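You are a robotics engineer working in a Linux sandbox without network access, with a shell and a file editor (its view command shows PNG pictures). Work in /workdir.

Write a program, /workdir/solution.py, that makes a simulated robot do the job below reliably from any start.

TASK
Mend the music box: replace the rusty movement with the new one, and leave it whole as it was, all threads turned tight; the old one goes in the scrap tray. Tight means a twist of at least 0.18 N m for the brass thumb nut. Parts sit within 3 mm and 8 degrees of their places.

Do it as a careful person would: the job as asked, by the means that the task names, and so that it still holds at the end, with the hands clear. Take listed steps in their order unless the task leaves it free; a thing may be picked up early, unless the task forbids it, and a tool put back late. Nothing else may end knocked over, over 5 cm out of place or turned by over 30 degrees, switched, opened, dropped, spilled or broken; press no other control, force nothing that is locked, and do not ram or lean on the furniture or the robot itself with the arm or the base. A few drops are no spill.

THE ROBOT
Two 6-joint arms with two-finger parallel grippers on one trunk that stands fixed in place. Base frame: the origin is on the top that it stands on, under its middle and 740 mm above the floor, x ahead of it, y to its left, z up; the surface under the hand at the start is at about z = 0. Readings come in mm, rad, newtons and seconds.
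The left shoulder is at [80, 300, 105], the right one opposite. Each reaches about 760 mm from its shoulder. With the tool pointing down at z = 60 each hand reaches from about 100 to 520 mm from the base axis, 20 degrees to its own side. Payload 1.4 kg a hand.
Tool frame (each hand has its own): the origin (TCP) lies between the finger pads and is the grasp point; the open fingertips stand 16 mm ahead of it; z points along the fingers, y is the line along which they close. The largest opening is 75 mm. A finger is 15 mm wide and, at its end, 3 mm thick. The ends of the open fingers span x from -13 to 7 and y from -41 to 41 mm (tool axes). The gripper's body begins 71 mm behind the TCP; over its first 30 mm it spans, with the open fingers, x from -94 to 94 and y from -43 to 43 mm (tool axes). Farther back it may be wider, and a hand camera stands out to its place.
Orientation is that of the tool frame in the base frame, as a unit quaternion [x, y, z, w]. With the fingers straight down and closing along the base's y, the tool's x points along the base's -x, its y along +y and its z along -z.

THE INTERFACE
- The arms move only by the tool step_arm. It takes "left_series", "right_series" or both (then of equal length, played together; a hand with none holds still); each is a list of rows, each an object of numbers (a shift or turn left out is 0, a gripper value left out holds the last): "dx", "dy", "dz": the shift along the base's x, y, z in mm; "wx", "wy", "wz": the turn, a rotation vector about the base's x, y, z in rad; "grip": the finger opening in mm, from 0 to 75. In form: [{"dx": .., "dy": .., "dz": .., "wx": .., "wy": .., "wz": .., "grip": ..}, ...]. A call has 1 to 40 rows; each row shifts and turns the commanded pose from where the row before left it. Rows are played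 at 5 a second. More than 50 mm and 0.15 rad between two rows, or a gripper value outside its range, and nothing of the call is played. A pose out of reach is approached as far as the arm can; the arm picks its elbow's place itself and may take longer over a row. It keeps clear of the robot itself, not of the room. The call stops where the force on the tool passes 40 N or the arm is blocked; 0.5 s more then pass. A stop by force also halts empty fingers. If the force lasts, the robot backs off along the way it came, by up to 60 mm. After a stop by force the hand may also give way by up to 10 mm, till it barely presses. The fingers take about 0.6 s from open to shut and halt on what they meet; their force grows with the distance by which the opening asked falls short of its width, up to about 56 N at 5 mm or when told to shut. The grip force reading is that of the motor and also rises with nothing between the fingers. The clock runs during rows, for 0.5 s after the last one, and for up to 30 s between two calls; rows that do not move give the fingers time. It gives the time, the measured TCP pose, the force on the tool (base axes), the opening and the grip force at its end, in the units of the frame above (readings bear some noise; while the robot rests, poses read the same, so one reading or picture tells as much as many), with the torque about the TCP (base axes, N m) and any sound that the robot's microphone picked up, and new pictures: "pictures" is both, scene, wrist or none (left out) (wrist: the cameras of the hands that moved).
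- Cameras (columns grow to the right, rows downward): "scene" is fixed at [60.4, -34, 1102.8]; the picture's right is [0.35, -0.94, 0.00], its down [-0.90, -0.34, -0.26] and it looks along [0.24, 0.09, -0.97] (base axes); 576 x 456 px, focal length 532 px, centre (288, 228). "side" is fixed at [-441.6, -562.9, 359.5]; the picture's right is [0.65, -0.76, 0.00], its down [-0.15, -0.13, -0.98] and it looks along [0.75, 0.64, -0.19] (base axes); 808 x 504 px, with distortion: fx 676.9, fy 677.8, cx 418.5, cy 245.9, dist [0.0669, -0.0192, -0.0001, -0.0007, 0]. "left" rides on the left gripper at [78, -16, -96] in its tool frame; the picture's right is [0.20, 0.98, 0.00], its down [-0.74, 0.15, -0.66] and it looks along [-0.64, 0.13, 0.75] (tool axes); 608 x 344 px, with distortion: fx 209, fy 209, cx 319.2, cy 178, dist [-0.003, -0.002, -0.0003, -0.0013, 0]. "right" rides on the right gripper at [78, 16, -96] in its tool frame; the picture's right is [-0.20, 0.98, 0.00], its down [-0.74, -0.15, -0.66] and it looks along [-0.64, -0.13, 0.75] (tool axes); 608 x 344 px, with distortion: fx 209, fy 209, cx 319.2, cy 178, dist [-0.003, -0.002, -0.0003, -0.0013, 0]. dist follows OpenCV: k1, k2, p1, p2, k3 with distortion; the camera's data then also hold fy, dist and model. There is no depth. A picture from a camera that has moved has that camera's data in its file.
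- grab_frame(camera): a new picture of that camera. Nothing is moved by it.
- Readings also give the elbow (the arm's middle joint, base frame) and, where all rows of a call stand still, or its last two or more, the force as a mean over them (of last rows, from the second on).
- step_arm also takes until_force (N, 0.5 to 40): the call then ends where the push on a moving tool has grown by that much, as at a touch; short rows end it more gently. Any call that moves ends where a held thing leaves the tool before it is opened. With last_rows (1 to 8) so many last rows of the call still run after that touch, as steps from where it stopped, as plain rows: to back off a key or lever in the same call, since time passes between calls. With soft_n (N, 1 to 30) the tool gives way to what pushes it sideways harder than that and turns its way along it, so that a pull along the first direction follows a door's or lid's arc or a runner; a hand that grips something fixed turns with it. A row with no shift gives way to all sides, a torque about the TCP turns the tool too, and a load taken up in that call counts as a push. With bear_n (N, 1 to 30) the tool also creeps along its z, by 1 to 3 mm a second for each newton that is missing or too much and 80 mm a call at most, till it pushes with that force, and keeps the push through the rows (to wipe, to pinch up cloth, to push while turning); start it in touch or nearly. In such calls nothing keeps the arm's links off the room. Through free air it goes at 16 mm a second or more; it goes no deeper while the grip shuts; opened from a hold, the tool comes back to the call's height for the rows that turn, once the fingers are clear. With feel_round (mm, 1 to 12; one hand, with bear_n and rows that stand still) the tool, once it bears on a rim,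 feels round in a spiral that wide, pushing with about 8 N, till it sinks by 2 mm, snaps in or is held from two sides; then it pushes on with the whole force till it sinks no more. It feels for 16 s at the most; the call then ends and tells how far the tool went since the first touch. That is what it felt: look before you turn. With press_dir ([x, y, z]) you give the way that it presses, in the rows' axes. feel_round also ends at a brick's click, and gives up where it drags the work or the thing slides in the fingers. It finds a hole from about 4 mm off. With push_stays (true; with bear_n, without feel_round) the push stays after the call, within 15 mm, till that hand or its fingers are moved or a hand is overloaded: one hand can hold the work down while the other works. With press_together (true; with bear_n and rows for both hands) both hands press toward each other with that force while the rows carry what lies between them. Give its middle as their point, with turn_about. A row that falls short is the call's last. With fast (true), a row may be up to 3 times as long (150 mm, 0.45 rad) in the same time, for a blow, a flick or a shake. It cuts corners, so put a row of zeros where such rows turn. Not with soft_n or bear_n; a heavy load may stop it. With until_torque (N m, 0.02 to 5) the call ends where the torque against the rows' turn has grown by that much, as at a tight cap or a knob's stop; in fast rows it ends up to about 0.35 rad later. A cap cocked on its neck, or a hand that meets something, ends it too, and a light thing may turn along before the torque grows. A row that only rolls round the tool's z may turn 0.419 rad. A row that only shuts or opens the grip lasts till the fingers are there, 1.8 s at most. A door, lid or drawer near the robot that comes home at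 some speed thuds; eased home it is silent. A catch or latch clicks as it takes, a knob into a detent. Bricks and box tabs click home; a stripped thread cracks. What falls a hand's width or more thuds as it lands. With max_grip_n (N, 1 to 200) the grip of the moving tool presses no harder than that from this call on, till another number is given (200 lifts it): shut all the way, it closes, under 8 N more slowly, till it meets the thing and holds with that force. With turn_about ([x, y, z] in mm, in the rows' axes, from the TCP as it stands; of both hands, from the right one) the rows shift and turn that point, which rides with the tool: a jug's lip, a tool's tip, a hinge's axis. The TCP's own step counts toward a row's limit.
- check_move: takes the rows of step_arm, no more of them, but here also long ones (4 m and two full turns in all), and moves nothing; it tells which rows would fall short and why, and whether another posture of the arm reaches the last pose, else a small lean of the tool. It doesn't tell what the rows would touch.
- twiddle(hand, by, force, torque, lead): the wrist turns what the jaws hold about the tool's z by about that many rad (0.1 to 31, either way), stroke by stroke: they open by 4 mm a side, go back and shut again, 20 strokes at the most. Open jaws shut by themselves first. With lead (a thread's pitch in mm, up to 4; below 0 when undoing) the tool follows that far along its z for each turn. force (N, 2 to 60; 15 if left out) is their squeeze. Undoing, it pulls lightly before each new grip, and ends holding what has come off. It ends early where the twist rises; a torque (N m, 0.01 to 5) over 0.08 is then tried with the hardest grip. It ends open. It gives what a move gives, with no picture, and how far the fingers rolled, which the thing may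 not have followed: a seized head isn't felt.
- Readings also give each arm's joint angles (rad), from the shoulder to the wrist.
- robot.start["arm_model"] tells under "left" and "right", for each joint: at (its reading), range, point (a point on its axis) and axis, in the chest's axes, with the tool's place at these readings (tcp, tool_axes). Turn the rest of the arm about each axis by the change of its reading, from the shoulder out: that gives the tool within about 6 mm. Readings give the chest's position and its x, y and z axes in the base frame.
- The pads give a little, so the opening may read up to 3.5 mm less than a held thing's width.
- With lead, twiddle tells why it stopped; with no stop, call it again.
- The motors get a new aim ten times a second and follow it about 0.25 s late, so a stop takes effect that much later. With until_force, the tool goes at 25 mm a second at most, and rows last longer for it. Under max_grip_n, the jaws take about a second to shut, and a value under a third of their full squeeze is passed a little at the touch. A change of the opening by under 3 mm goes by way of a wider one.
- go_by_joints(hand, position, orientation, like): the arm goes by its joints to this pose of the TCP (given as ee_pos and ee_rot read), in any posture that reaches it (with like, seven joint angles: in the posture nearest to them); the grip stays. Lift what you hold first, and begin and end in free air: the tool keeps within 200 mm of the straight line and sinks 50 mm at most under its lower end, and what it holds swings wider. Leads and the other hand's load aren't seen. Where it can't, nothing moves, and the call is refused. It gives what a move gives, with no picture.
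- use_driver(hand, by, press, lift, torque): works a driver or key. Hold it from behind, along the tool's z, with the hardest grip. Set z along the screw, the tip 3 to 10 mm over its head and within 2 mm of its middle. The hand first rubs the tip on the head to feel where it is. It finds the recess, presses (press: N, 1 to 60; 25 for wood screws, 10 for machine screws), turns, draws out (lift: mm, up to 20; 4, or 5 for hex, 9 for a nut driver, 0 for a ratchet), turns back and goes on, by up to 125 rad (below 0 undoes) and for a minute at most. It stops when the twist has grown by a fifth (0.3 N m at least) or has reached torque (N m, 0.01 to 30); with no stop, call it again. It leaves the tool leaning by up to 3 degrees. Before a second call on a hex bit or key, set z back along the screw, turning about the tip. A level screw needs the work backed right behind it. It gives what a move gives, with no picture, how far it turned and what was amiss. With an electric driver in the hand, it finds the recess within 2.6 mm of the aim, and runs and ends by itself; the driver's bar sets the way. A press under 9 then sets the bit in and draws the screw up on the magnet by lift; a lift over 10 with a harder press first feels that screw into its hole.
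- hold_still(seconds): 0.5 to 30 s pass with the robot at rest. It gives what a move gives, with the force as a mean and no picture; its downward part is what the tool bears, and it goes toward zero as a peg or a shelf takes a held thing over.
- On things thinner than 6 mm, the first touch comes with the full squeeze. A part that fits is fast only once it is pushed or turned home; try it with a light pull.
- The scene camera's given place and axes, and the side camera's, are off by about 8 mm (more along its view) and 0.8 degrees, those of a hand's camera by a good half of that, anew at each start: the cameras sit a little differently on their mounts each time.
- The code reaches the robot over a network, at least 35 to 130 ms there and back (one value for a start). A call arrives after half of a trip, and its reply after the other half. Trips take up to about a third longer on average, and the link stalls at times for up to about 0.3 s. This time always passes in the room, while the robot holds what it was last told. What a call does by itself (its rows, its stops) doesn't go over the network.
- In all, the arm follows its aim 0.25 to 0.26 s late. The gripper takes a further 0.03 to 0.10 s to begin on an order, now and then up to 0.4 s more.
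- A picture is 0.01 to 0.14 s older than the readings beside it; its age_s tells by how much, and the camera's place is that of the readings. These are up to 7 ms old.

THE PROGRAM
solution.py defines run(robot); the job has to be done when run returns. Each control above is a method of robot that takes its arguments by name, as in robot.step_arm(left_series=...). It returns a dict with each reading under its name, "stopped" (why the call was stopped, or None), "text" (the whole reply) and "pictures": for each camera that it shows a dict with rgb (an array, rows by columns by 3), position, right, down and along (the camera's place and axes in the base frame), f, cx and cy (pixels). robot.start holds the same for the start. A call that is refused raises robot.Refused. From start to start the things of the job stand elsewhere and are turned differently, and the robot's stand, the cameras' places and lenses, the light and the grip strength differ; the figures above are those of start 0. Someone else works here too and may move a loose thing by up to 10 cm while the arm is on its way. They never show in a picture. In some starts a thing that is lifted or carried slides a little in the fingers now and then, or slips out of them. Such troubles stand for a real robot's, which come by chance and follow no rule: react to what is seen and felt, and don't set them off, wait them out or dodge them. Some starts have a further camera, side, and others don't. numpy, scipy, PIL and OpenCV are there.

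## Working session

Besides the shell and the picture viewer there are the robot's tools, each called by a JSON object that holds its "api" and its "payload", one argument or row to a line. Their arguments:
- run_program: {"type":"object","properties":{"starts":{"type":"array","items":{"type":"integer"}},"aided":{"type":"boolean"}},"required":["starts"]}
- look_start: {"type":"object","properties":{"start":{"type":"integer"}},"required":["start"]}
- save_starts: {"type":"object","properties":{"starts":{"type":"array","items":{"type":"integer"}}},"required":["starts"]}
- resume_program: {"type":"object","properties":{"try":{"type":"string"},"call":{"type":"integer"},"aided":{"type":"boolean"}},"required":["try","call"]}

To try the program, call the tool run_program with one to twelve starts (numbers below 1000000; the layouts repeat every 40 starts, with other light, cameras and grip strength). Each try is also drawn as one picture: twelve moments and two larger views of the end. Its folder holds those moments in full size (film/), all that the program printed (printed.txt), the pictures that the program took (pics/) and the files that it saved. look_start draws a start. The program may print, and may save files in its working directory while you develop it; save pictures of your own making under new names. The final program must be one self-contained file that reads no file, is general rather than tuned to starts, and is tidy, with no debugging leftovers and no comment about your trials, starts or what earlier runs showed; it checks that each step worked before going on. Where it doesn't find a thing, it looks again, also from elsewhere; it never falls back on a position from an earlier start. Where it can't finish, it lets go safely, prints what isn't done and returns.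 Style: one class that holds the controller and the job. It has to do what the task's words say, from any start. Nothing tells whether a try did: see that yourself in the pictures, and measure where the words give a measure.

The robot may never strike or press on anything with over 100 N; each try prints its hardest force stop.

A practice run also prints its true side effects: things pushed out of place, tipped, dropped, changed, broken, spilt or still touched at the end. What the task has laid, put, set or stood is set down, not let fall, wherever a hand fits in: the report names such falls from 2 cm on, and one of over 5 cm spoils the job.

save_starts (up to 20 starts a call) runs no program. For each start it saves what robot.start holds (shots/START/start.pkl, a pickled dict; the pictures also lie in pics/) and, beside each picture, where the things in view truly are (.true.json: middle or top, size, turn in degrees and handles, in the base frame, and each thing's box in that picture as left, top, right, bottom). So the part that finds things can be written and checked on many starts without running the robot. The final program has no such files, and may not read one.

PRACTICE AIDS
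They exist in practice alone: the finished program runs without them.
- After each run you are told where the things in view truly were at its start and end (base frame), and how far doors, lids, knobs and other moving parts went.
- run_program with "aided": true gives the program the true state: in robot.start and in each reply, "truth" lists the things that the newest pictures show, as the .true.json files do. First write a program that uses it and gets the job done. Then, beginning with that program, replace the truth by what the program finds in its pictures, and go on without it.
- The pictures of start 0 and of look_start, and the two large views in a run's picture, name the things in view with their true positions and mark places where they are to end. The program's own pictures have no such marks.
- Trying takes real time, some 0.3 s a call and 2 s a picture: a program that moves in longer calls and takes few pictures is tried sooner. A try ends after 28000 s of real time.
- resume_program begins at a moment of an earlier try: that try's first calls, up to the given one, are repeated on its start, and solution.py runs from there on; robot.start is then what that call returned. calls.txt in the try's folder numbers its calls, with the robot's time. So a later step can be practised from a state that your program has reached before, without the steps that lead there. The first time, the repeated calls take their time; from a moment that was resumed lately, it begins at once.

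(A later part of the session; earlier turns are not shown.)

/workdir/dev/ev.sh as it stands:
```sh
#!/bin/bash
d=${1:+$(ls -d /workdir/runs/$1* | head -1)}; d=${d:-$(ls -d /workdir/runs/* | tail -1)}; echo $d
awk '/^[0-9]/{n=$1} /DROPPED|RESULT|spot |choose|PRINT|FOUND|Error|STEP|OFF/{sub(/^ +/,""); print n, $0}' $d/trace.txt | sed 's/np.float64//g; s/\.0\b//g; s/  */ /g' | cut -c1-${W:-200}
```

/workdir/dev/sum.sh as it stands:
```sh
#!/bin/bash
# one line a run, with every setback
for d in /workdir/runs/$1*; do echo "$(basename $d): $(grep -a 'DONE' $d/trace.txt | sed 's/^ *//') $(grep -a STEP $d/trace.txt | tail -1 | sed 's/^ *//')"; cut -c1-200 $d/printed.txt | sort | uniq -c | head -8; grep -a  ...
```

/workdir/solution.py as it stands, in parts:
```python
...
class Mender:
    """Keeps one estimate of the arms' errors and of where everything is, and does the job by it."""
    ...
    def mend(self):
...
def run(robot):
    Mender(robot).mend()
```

{"api": "run_program", "payload": {
  "starts": [54,47,16,18,20,21,22,23,25,26,31,33],
  "aided": true
}}

```text
start 54: the program ran to its end; ended at 1018 s after 525 calls; force stops 0; side effects: none; picture: runs/036_start54/film.png
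truly, at the start (base frame, mm): new movement middle [119.0, -180.0, 42.0], turned -16.0 degrees; pale wooden cover middle [240.0, 80.0, 58.0], turned -90.0 degrees; silver ring dish middle [240.0, 80.0, 70.0], turned -90.0 degrees; pink ring cone middle [240.0, 80.0, 103.0], turned -90.0 degrees; brass thumb nut middle [240.0, 147.0, 69.0], turned -90.0 degrees; brass thumb nut middle [240.0, 13.0, 69.0], turned -90.0 degrees; music scrap top [392.0, -166.0, 4.0], turned -99.0 degrees; leaflet middle [480.0, 167.0, 133.0], turned -105.0 degrees; scrap tray middle [392.0, -166.0, 11.0], turned -99.0 degrees; music box case middle [240.0, 80.0, 44.0], turned -90.0 degrees; blue parts mat middle [144.0, -148.0, 2.0], turned -63.0 degrees
truly, at the end (base frame, mm): new movement middle [240.0, 66.0, 59.0], turned -91.0 degrees; pale wooden cover middle [239.0, 79.0, 58.0], turned -91.0 degrees; silver ring dish middle [240.0, 79.0, 70.0], turned -92.0 degrees; pink ring cone middle [240.0, 79.0, 103.0], turned -90.0 degrees; brass thumb nut middle [241.0, 147.0, 69.0], turned -77.0 degrees; brass thumb nut middle [239.0, 13.0, 69.0], turned -75.0 degrees; rusty movement middle [390.0, -167.0, 41.0], turned -98.0 degrees; music scrap top [392.0, -166.0, 4.0], turned -99.0 degrees; blue parts mat middle [144.0, -149.0, 3.0], turned -63.0 degrees; leaflet middle [480.0, 167.0, 133.0], turned -105.0 degrees; scrap tray middle [392.0, -166.0, 11.0], turned -99.0 degrees; music box case middle [240.0, 80.0, 44.0], turned -91.0 degrees

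start 47: the program ran to its end; ended at 1081 s after 517 calls; force stops 0; side effects: none; picture: runs/036_start47/film.png
truly, at the start (base frame, mm): new movement middle [159.0, -77.0, 37.0], turned 174.0 degrees; pale wooden cover middle [340.0, 30.0, 58.0], turned -90.0 degrees; silver ring dish middle [340.0, 30.0, 70.0], turned -90.0 degrees; pink ring cone middle [340.0, 30.0, 103.0], turned -90.0 degrees; brass thumb nut middle [340.0, 97.0, 69.0], turned -90.0 degrees; brass thumb nut middle [340.0, -37.0, 69.0], turned -90.0 degrees; music scrap top [425.0, -172.0, 4.0], turned -85.0 degrees; scrap tray middle [425.0, -172.0, 11.0], turned -85.0 degrees; blue parts mat middle [290.0, -180.0, 3.0], turned -90.0 degrees; music box case middle [340.0, 30.0, 44.0], turned -90.0 degrees; leaflet middle [619.0, 41.0, 133.0], turned -89.0 degrees
truly, at the end (base frame, mm): new movement middle [340.0, 17.0, 59.0], turned -90.0 degrees; pale wooden cover middle [339.0, 31.0, 58.0], turned -91.0 degrees; silver ring dish middle [339.0, 30.0, 69.0], turned -91.0 degrees; pink ring cone middle [339.0, 30.0, 103.0], turned -92.0 degrees; brass thumb nut middle [341.0, 97.0, 69.0], turned -72.0 degrees; brass thumb nut middle [339.0, -37.0, 69.0], turned -40.0 degrees; rusty movement middle [425.0, -174.0, 41.0], turned -84.0 degrees; music scrap top [425.0, -172.0, 4.0], turned -85.0 degrees; blue parts mat middle [290.0, -180.0, 3.0], turned -90.0 degrees; scrap tray middle [425.0, -172.0, 11.0], turned -85.0 degrees

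start 16: the program ran to its end; ended at 997 s after 485 calls; force stops 0; side effects: none; picture: runs/036_start16/film.png
truly, at the start (base frame, mm): new movement middle [138.0, -131.0, 40.0], turned 81.0 degrees; pale wooden cover middle [240.0, 80.0, 58.0], turned -90.0 degrees; silver ring dish middle [240.0, 80.0, 70.0], turned -90.0 degrees; pink ring cone middle [240.0, 80.0, 103.0], turned -90.0 degrees; brass thumb nut middle [240.0, 147.0, 69.0], turned -90.0 degrees; brass thumb nut middle [240.0, 13.0, 69.0], turned -90.0 degrees; music scrap top [352.0, -156.0, 4.0], turned -116.0 degrees; scrap tray middle [352.0, -156.0, 11.0], turned -116.0 degrees; leaflet middle [442.0, 162.0, 133.0], turned -87.0 degrees; music box case middle [240.0, 80.0, 44.0], turned -90.0 degrees; blue parts mat middle [199.0, -150.0, 2.0], turned -96.0 degrees
truly, at the end (base frame, mm): new movement middle [240.0, 67.0, 59.0], turned -90.0 degrees; pale wooden cover middle [240.0, 80.0, 58.0], turned -90.0 degrees; silver ring dish middle [240.0, 79.0, 69.0], turned -88.0 degrees; pink ring cone middle [240.0, 79.0, 103.0], turned -88.0 degrees; brass thumb nut middle [241.0, 147.0, 69.0], turned -59.0 degrees; brass thumb nut middle [239.0, 13.0, 69.0], turned -48.0 degrees; rusty movement middle [353.0, -159.0, 41.0], turned -117.0 degrees; music scrap top [352.0, -156.0, 4.0], turned -116.0 degrees; blue parts mat middle [199.0, -151.0, 3.0], turned -96.0 degrees; scrap tray middle [352.0, -156.0, 11.0], turned -116.0 degrees; leaflet middle [442.0, 162.0, 133.0], turned -87.0 degrees; music box case middle [240.0, 80.0, 44.0], turned -91.0 degrees

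start 18: the program ran to its end; ended at 1007 s after 484 calls; force stops 0; side effects: none; picture: runs/036_start18/film.png
truly, at the start (base frame, mm): new movement middle [211.0, 75.0, 37.0], turned 24.0 degrees; pale wooden cover middle [340.0, 130.0, 58.0], turned -90.0 degrees; silver ring dish middle [340.0, 130.0, 70.0], turned -90.0 degrees; pink ring cone middle [340.0, 130.0, 103.0], turned -90.0 degrees; brass thumb nut middle [340.0, 197.0, 69.0], turned -90.0 degrees; brass thumb nut middle [340.0, 63.0, 69.0], turned -90.0 degrees; music scrap top [421.0, -66.0, 4.0], turned -80.0 degrees; music box case middle [340.0, 130.0, 44.0], turned -90.0 degrees; scrap tray middle [421.0, -66.0, 11.0], turned -80.0 degrees; blue parts mat middle [290.0, -80.0, 3.0], turned -90.0 degrees; leaflet middle [611.0, 70.0, 133.0], turned -89.0 degrees
truly, at the end (base frame, mm): new movement middle [339.0, 117.0, 59.0], turned -91.0 degrees; pale wooden cover middle [339.0, 131.0, 58.0], turned -91.0 degrees; silver ring dish middle [340.0, 129.0, 70.0], turned -97.0 degrees; pink ring cone middle [340.0, 129.0, 103.0], turned -91.0 degrees; brass thumb nut middle [341.0, 197.0, 69.0], turned -5.0 degrees; brass thumb nut middle [339.0, 63.0, 69.0], turned -31.0 degrees; rusty movement middle [422.0, -66.0, 41.0], turned -80.0 degrees; music scrap top [421.0, -66.0, 4.0], turned -80.0 degrees; music box case middle [340.0, 130.0, 44.0], turned -91.0 degrees; blue parts mat middle [290.0, -80.0, 3.0], turned -90.0 degrees
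Trying again: a move ended early: stopped in row 4 (left hand): the held thing left the tool; the commanded pose is now the measured one

start 20: the program ran to its end; ended at 1051 s after 497 calls; force stops 0; side effects: none; picture: runs/036_start20/film.png
truly, at the start (base frame, mm): new movement middle [126.0, 38.0, 37.0], turned 83.0 degrees; pale wooden cover middle [240.0, 80.0, 58.0], turned -90.0 degrees; silver ring dish middle [240.0, 80.0, 70.0], turned -90.0 degrees; pink ring cone middle [240.0, 80.0, 103.0], turned -90.0 degrees; brass thumb nut middle [240.0, 147.0, 69.0], turned -90.0 degrees; brass thumb nut middle [240.0, 13.0, 69.0], turned -90.0 degrees; music scrap top [423.0, -120.0, 4.0], turned -91.0 degrees; leaflet middle [469.0, 205.0, 133.0], turned -80.0 degrees; scrap tray middle [423.0, -120.0, 11.0], turned -91.0 degrees; music box case middle [240.0, 80.0, 44.0], turned -90.0 degrees; blue parts mat middle [190.0, -130.0, 3.0], turned -90.0 degrees
truly, at the end (base frame, mm): new movement middle [240.0, 66.0, 59.0], turned -90.0 degrees; pale wooden cover middle [239.0, 80.0, 58.0], turned -90.0 degrees; silver ring dish middle [239.0, 79.0, 69.0], turned -92.0 degrees; pink ring cone middle [239.0, 79.0, 103.0], turned -83.0 degrees; brass thumb nut middle [241.0, 147.0, 69.0], turned -90.0 degrees; brass thumb nut middle [240.0, 13.0, 69.0], turned -116.0 degrees; rusty movement middle [424.0, -122.0, 41.0], turned -91.0 degrees; music scrap top [423.0, -120.0, 4.0], turned -91.0 degrees; leaflet middle [469.0, 205.0, 133.0], turned -80.0 degrees; blue parts mat middle [190.0, -130.0, 3.0], turned -90.0 degrees; music box case middle [240.0, 80.0, 44.0], turned -90.0 degrees
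Trying again: a move ended early: stopped in row 9 (right hand): the held thing left the tool; the commanded pose is now the measured one

start 21: the program ran to its end; ended at 1137 s after 541 calls; force stops 0; side effects: none; picture: runs/036_start21/film.png
truly, at the start (base frame, mm): new movement middle [165.0, 30.0, 37.0], turned 77.0 degrees; pale wooden cover middle [290.0, 130.0, 58.0], turned -90.0 degrees; silver ring dish middle [290.0, 130.0, 70.0], turned -90.0 degrees; pink ring cone middle [290.0, 130.0, 103.0], turned -90.0 degrees; brass thumb nut middle [290.0, 197.0, 69.0], turned -90.0 degrees; brass thumb nut middle [290.0, 63.0, 69.0], turned -90.0 degrees; music scrap top [378.0, -84.0, 4.0], turned -68.0 degrees; leaflet middle [522.0, 227.0, 133.0], turned -90.0 degrees; music box case middle [290.0, 130.0, 44.0], turned -90.0 degrees; scrap tray middle [378.0, -84.0, 11.0], turned -68.0 degrees; blue parts mat middle [240.0, -80.0, 3.0], turned -90.0 degrees
truly, at the end (base frame, mm): new movement middle [290.0, 117.0, 59.0], turned -90.0 degrees; pale wooden cover middle [289.0, 131.0, 58.0], turned -91.0 degrees; silver ring dish middle [289.0, 130.0, 70.0], turned -88.0 degrees; pink ring cone middle [289.0, 130.0, 103.0], turned -92.0 degrees; brass thumb nut middle [291.0, 197.0, 69.0], turned -73.0 degrees; brass thumb nut middle [289.0, 63.0, 69.0], turned -130.0 degrees; rusty movement middle [377.0, -86.0, 41.0], turned -68.0 degrees; music scrap top [378.0, -84.0, 4.0], turned -68.0 degrees; music box case middle [290.0, 130.0, 44.0], turned -91.0 degrees; leaflet middle [522.0, 227.0, 133.0], turned -90.0 degrees; blue parts mat middle [240.0, -80.0, 3.0], turned -90.0 degrees
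Trying again: a move ended early: stopped in row 8 (left hand): the held thing left the tool; the commanded pose is now the measured one
Trying again: the right nut is not in the fingers
Trying again: a move ended early: stopped in row 10 (left hand): the held thing left the tool; the commanded pose is now the measured one

start 22: the program ran to its end; ended at 1058 s after 508 calls; force stops 0; side effects: none; picture: runs/036_start22/film.png
truly, at the start (base frame, mm): new movement middle [120.0, -25.0, 37.0], turned -139.0 degrees; pale wooden cover middle [340.0, 80.0, 58.0], turned -90.0 degrees; silver ring dish middle [340.0, 80.0, 70.0], turned -90.0 degrees; pink ring cone middle [340.0, 80.0, 103.0], turned -90.0 degrees; brass thumb nut middle [340.0, 147.0, 69.0], turned -90.0 degrees; brass thumb nut middle [340.0, 13.0, 69.0], turned -90.0 degrees; music scrap top [421.0, -159.0, 4.0], turned -97.0 degrees; scrap tray middle [421.0, -159.0, 11.0], turned -97.0 degrees; blue parts mat middle [290.0, -130.0, 3.0], turned -90.0 degrees; music box case middle [340.0, 80.0, 44.0], turned -90.0 degrees; leaflet middle [599.0, 34.0, 133.0], turned -91.0 degrees
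truly, at the end (base frame, mm): new movement middle [340.0, 67.0, 59.0], turned -90.0 degrees; pale wooden cover middle [340.0, 80.0, 58.0], turned -91.0 degrees; silver ring dish middle [339.0, 80.0, 69.0], turned -90.0 degrees; pink ring cone middle [340.0, 80.0, 103.0], turned -90.0 degrees; brass thumb nut middle [341.0, 147.0, 69.0], turned -72.0 degrees; brass thumb nut middle [339.0, 13.0, 69.0], turned -39.0 degrees; rusty movement middle [419.0, -160.0, 41.0], turned -97.0 degrees; music scrap top [421.0, -159.0, 4.0], turned -97.0 degrees; blue parts mat middle [290.0, -130.0, 3.0], turned -90.0 degrees; scrap tray middle [421.0, -159.0, 11.0], turned -97.0 degrees; music box case middle [340.0, 80.0, 44.0], turned -91.0 degrees

start 23: the program ran to its end; ended at 979 s after 488 calls; force stops 0; side effects: none; picture: runs/036_start23/film.png
truly, at the start (base frame, mm): new movement middle [181.0, -188.0, 37.0], turned -5.0 degrees; pale wooden cover middle [340.0, -20.0, 58.0], turned -90.0 degrees; silver ring dish middle [340.0, -20.0, 70.0], turned -90.0 degrees; pink ring cone middle [340.0, -20.0, 103.0], turned -90.0 degrees; brass thumb nut middle [340.0, 47.0, 69.0], turned -90.0 degrees; brass thumb nut middle [340.0, -87.0, 69.0], turned -90.0 degrees; music scrap top [411.0, -278.0, 4.0], turned -86.0 degrees; scrap tray middle [411.0, -278.0, 11.0], turned -86.0 degrees; blue parts mat middle [290.0, -230.0, 3.0], turned -90.0 degrees; music box case middle [340.0, -20.0, 44.0], turned -90.0 degrees; leaflet middle [609.0, -75.0, 133.0], turned -94.0 degrees
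truly, at the end (base frame, mm): new movement middle [340.0, -32.0, 59.0], turned -90.0 degrees; pale wooden cover middle [340.0, -20.0, 58.0], turned -90.0 degrees; silver ring dish middle [340.0, -19.0, 70.0], turned -90.0 degrees; pink ring cone middle [340.0, -19.0, 103.0], turned -92.0 degrees; brass thumb nut middle [341.0, 47.0, 69.0], turned -58.0 degrees; brass thumb nut middle [340.0, -87.0, 69.0], turned -27.0 degrees; rusty movement middle [414.0, -281.0, 41.0], turned -87.0 degrees; music scrap top [411.0, -278.0, 4.0], turned -86.0 degrees; blue parts mat middle [290.0, -230.0, 3.0], turned -90.0 degrees; scrap tray middle [411.0, -278.0, 11.0], turned -86.0 degrees

start 25: the program ran to its end; ended at 927 s after 468 calls; force stops 0; side effects: none; picture: runs/036_start25/film.png
truly, at the start (base frame, mm): new movement middle [116.0, 141.0, 37.0], turned 50.0 degrees; pale wooden cover middle [240.0, 130.0, 58.0], turned -90.0 degrees; silver ring dish middle [240.0, 130.0, 70.0], turned -90.0 degrees; pink ring cone middle [240.0, 130.0, 103.0], turned -90.0 degrees; brass thumb nut middle [240.0, 197.0, 69.0], turned -90.0 degrees; brass thumb nut middle [240.0, 63.0, 69.0], turned -90.0 degrees; music scrap top [373.0, -127.0, 4.0], turned -107.0 degrees; leaflet middle [472.0, 242.0, 133.0], turned -105.0 degrees; music box case middle [240.0, 130.0, 44.0], turned -90.0 degrees; scrap tray middle [373.0, -127.0, 11.0], turned -107.0 degrees; blue parts mat middle [190.0, -80.0, 3.0], turned -90.0 degrees; white stock tub middle [568.0, -694.0, 35.0], turned -90.0 degrees
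truly, at the end (base frame, mm): new movement middle [240.0, 117.0, 59.0], turned -90.0 degrees; pale wooden cover middle [240.0, 130.0, 58.0], turned -91.0 degrees; silver ring dish middle [240.0, 130.0, 69.0], turned -90.0 degrees; pink ring cone middle [240.0, 130.0, 103.0], turned -89.0 degrees; brass thumb nut middle [241.0, 197.0, 69.0], turned -63.0 degrees; brass thumb nut middle [239.0, 63.0, 69.0], turned -105.0 degrees; rusty movement middle [374.0, -129.0, 41.0], turned -108.0 degrees; music scrap top [373.0, -127.0, 4.0], turned -107.0 degrees; leaflet middle [472.0, 242.0, 133.0], turned -105.0 degrees; music box case middle [240.0, 130.0, 44.0], turned -91.0 degrees; scrap tray middle [373.0, -127.0, 11.0], turned -107.0 degrees; white stock tub middle [568.0, -694.0, 35.0], turned -90.0 degrees; blue parts mat middle [190.0, -80.0, 3.0], turned -90.0 degrees

start 26: the program ran to its end; ended at 954 s after 451 calls; force stops 0; side effects: none; picture: runs/036_start26/film.png
truly, at the start (base frame, mm): new movement middle [83.0, -75.0, 40.0], turned 73.0 degrees; pale wooden cover middle [290.0, 130.0, 58.0], turned -90.0 degrees; silver ring dish middle [290.0, 130.0, 70.0], turned -90.0 degrees; pink ring cone middle [290.0, 130.0, 103.0], turned -90.0 degrees; brass thumb nut middle [290.0, 197.0, 69.0], turned -90.0 degrees; brass thumb nut middle [290.0, 63.0, 69.0], turned -90.0 degrees; music scrap top [256.0, -60.0, 4.0], turned -105.0 degrees; leaflet middle [529.0, 128.0, 133.0], turned -91.0 degrees; music box case middle [290.0, 130.0, 44.0], turned -90.0 degrees; scrap tray middle [256.0, -60.0, 11.0], turned -105.0 degrees; blue parts mat middle [151.0, -36.0, 2.0], turned -115.0 degrees
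truly, at the end (base frame, mm): new movement middle [290.0, 117.0, 59.0], turned -90.0 degrees; pale wooden cover middle [290.0, 131.0, 58.0], turned -91.0 degrees; silver ring dish middle [290.0, 130.0, 69.0], turned -92.0 degrees; pink ring cone middle [290.0, 129.0, 103.0], turned -90.0 degrees; brass thumb nut middle [291.0, 197.0, 69.0], turned -25.0 degrees; brass thumb nut middle [289.0, 63.0, 69.0], turned -146.0 degrees; rusty movement middle [257.0, -60.0, 41.0], turned -105.0 degrees; music scrap top [256.0, -60.0, 4.0], turned -105.0 degrees; music box case middle [290.0, 130.0, 44.0], turned -91.0 degrees

start 31: the program ran to its end; ended at 1042 s after 553 calls; force stops 0; side effects: none; picture: runs/036_start31/film.png
truly, at the start (base frame, mm): new movement middle [9.0, -158.0, 37.0], turned -133.0 degrees; pale wooden cover middle [240.0, 80.0, 58.0], turned -90.0 degrees; silver ring dish middle [240.0, 80.0, 70.0], turned -90.0 degrees; pink ring cone middle [240.0, 80.0, 103.0], turned -90.0 degrees; brass thumb nut middle [240.0, 147.0, 69.0], turned -90.0 degrees; brass thumb nut middle [240.0, 13.0, 69.0], turned -90.0 degrees; music scrap top [334.0, -140.0, 4.0], turned -114.0 degrees; leaflet middle [449.0, 205.0, 133.0], turned -90.0 degrees; scrap tray middle [334.0, -140.0, 11.0], turned -114.0 degrees; music box case middle [240.0, 80.0, 44.0], turned -90.0 degrees; blue parts mat middle [190.0, -130.0, 3.0], turned -90.0 degrees
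truly, at the end (base frame, mm): new movement middle [240.0, 66.0, 59.0], turned -90.0 degrees; pale wooden cover middle [240.0, 79.0, 58.0], turned -90.0 degrees; silver ring dish middle [241.0, 79.0, 69.0], turned -86.0 degrees; pink ring cone middle [241.0, 79.0, 103.0], turned -89.0 degrees; brass thumb nut middle [241.0, 147.0, 69.0], turned -74.0 degrees; brass thumb nut middle [240.0, 13.0, 69.0], turned -98.0 degrees; rusty movement middle [334.0, -144.0, 41.0], turned -115.0 degrees; music scrap top [334.0, -140.0, 4.0], turned -114.0 degrees; leaflet middle [449.0, 205.0, 133.0], turned -90.0 degrees; blue parts mat middle [190.0, -130.0, 3.0], turned -90.0 degrees; scrap tray middle [334.0, -140.0, 11.0], turned -114.0 degrees; music box case middle [240.0, 80.0, 44.0], turned -90.0 degrees
Trying again: a move ended early: stopped in row 5 (left hand): the held thing left the tool; the commanded pose is now the measured one

start 33: the program ran to its end; ended at 943 s after 474 calls; force stops 0; side effects: none; picture: runs/036_start33/film.png
truly, at the start (base frame, mm): new movement middle [29.0, -130.0, 37.0], turned 17.0 degrees; pale wooden cover middle [190.0, 130.0, 58.0], turned -90.0 degrees; silver ring dish middle [190.0, 130.0, 70.0], turned -90.0 degrees; pink ring cone middle [190.0, 130.0, 103.0], turned -90.0 degrees; brass thumb nut middle [190.0, 197.0, 69.0], turned -90.0 degrees; brass thumb nut middle [190.0, 63.0, 69.0], turned -90.0 degrees; music scrap top [365.0, -69.0, 4.0], turned -81.0 degrees; leaflet middle [470.0, 241.0, 133.0], turned -90.0 degrees; music box case middle [190.0, 130.0, 44.0], turned -90.0 degrees; scrap tray middle [365.0, -69.0, 11.0], turned -81.0 degrees; blue parts mat middle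 [140.0, -80.0, 3.0], turned -90.0 degrees; white stock tub middle [518.0, -694.0, 35.0], turned -90.0 degrees
truly, at the end (base frame, mm): new movement middle [190.0, 117.0, 59.0], turned -91.0 degrees; pale wooden cover middle [190.0, 130.0, 58.0], turned -91.0 degrees; silver ring dish middle [190.0, 131.0, 70.0], turned -92.0 degrees; pink ring cone middle [190.0, 131.0, 103.0], turned -91.0 degrees; brass thumb nut middle [191.0, 197.0, 69.0], turned -123.0 degrees; brass thumb nut middle [189.0, 63.0, 69.0], turned -87.0 degrees; rusty movement middle [366.0, -68.0, 41.0], turned -81.0 degrees; music scrap top [365.0, -69.0, 4.0], turned -81.0 degrees; leaflet middle [470.0, 241.0, 133.0], turned -90.0 degrees; music box case middle [190.0, 130.0, 44.0], turned -91.0 degrees; white stock tub middle [518.0, -694.0, 35.0], turned -90.0 degrees; pink stock tub middle [512.0, -762.0, 35.0], turned -90.0 degrees; blue parts mat middle [140.0, -80.0, 3.0], turned -90.0 degrees
```

```bash
cd /workdir; dev/sum.sh 036
```

```text
036_start16: DONE 997.3 real 1470 cpu 96 STEP 15 clear the hands call 484 t 992.1 real 1466 cpu 96
036_start18: DONE 1006.6 real 1460 cpu 133 STEP 15 clear the hands call 483 t 1001.2 real 1457 cpu 133
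      1 Trying again: a move ended early: stopped in row 4 (left hand): the held thing left the tool; the commanded pose is now the measured one
036_start20: DONE 1050.5 real 1618 cpu 237 STEP 15 clear the hands call 496 t 1045.5 real 1615 cpu 236
      1 Trying again: a move ended early: stopped in row 9 (right hand): the held thing left the tool; the commanded pose is now the measured one
036_start21: DONE 1136.8 real 1675 cpu 180 STEP 15 clear the hands call 540 t 1131.6 real 1671 cpu 180
      1 Trying again: a move ended early: stopped in row 10 (left hand): the held thing left the tool; the commanded pose is now the measured one
      1 Trying again: a move ended early: stopped in row 8 (left hand): the held thing left the tool; the commanded pose is now the measured one
      1 Trying again: the right nut is not in the fingers
036_start22: DONE 1057.7 real 1542 cpu 111 STEP 15 clear the hands call 507 t 1048.3 real 1537 cpu 111
036_start23: DONE 979.1 real 1430 cpu 107 STEP 15 clear the hands call 487 t 973.9 real 1426 cpu 107
036_start25: DONE 927.1 real 1364 cpu 88 STEP 15 clear the hands call 467 t 922.2 real 1361 cpu 88
036_start26: DONE 953.9 real 1414 cpu 95 STEP 15 clear the hands call 450 t 945.1 real 1409 cpu 95
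036_start31: DONE 1042.1 real 1476 cpu 95 STEP 15 clear the hands call 552 t 1036.7 real 1473 cpu 95
      1 Trying again: a move ended early: stopped in row 5 (left hand): the held thing left the tool; the commanded pose is now the measured one
036_start33: DONE 942.8 real 1377 cpu 91 STEP 15 clear the hands call 473 t 937.4 real 1373 cpu 91
036_start47: DONE 1080.8 real 1553 cpu 96 STEP 15 clear the hands call 516 t 1072.1 real 1548 cpu 96
036_start54: DONE 1018.2 real 1492 cpu 108 STEP 15 clear the hands call 524 t 1013.0 real 1489 cpu 108
```

```bash
cd /workdir; cat > dev/final.sh <<'EOF'
#!/bin/bash
cd /workdir; (cat src/[a-e]_*.py; printf '\n\ndef run(robot):\n    Mender(robot).mend()\n') > solution.py; python3 -m py_compile solution.py; wc -l solution.py; md5sum solution.py
EOF
chmod +x dev/final.sh; dev/final.sh; cp solution.py dev/old/final_037.py; grep -n "truth\|open(\|pickle\|import " solution.py; for s in 18 20 21 31; do W=150 dev/ev.sh 036_start$s | grep -a -B1 -A5 "PRINT" | head -22; done
```

```text
1727 solution.py
56b72a34f6f7c0cea11e615f11b0af3a  solution.py
1:import functools
3:import cv2
4:import numpy as np
5:from scipy.spatial.transform import Rotation
43 STEP 3 take off the left nut call 43 t 104.5 real 251 cpu 37
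97 PRINT Trying again: a move ended early: stopped in row 4 (left hand): the held thing left the tool; the commanded pose is now the measured one
104 spot left left nut True top 0.83,0.59/3 0.84,0.57/2 cpu 78 [332. 196. 69.] -10 tilt 8 truth [([340, 197, 74], -40, 0), ([341, 63, 69], -90, 0)]
104 FOUND left nut on case
119 free spot [335. 375. 0.03] 1.90
125 STEP 4 take off the right nut call 125 t 296 real 523 cpu 82
182 free spot [285. 425. 0.03] 2.12
217 spot right new movement True top 0.74,0.48/0 0.74,0.47/0 cpu 65 [110. 37. -0.] 83 tilt 0 truth [([126, 38, 37], 83, 0)]
224 PRINT Trying again: a move ended early: stopped in row 9 (right hand): the held thing left the tool; the commanded pose is now the measured one
231 spot right new movement True top 0.73,0.45/0 0.72,0.44/0 cpu 204 [110. -5. -0.] 75 tilt 0 truth [([124, -4, 37], 72, 0)]
231 FOUND new movement on None
233 choose new movement left yaw -2.36 lean 0.00
236 spot left new movement True top 0.74,0.67/0 0.73,0.67/0 cpu 208 [109. -6. -0.] 73 tilt 0 truth [([124, -4, 37], 72, 0)]
263 STEP 8 fit the cover call 263 t 596.5 real 1062 cpu 212
162 free spot [335. 450. 0.03] 1.73
163 PRINT Trying again: a move ended early: stopped in row 8 (left hand): the held thing left the tool; the commanded pose is now the measured one
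170 spot left right nut True top 0.69,0.35/79 0.65,0.35/87 cpu 81 [325. 129. 28.] 103 tilt 69 truth [([289, 396, 7], -37, 0), ([331, 127, 36], -74, 73
170 FOUND right nut on None
170 choose right nut left yaw 0.03 lean 1.16
172 spot left right nut True top 0.61,0.55/65 0.68,0.41/61 cpu 83 [329. 132. 27.] 104 tilt 65 truth [([289, 396, 7], -37, 0), ([331, 127, 36], -74, 73
174 choose right nut left yaw 0.14 lean 1.08
--
304 choose right nut left yaw 2.15 lean 0.00
311 PRINT Trying again: the right nut is not in the fingers
318 spot left right nut True top 0.86,0.61/0 0.85,0.59/0 cpu 148 [330. 447. 0.] 103 tilt 0 truth [([289, 396, 7], -37, 0), ([338, 440, 7], -70, 0)]
318 FOUND right nut on None
318 choose right nut left yaw 1.53 lean 0.00
320 spot left right nut True top 0.84,0.60/0 0.84,0.58/0 cpu 149 [329. 449. 0.] 104 tilt 0 truth [([289, 396, 7], -37, 0), ([338, 440, 7], -70, 0)]
340 STEP 10 tighten the right nut call 340 t 742.9 real 1177 cpu 152
--
477 choose dish left yaw 1.73 lean 0.00
491 PRINT Trying again: a move ended early: stopped in row 10 (left hand): the held thing left the tool; the commanded pose is now the measured one
498 spot left dish True top 0.70,0.45/0 0.70,0.45/0 cpu 171 [358. 350. 0.] -70 tilt 0 truth [([362, 342, 6], -70, 0)]
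498 FOUND dish on None
498 choose dish left yaw 1.65 lean 0.00
500 spot left dish True top 0.58,0.29/0 0.58,0.28/0 cpu 172 [356. 351. 0.] -70 tilt 0 truth [([362, 342, 6], -70, 0)]
479 choose dish left yaw 1.42 lean 0.00
488 PRINT Trying again: a move ended early: stopped in row 5 (left hand): the held thing left the tool; the commanded pose is now the measured one
495 spot left dish True top 0.60,0.54/0 0.59,0.54/0 cpu 86 [290. 315. -0.] -68 tilt 0 truth [([288, 316, 6], -65, 0)]
495 FOUND dish on None
495 choose dish left yaw 1.43 lean 0.00
497 spot left dish True top 0.55,0.24/0 0.55,0.24/0 cpu 86 [288. 318. -0.] -68 tilt 0 truth [([288, 316, 6], -65, 0)]
521 STEP 14 fit the cone call 521 t 983.1 real 1414 cpu 91
```

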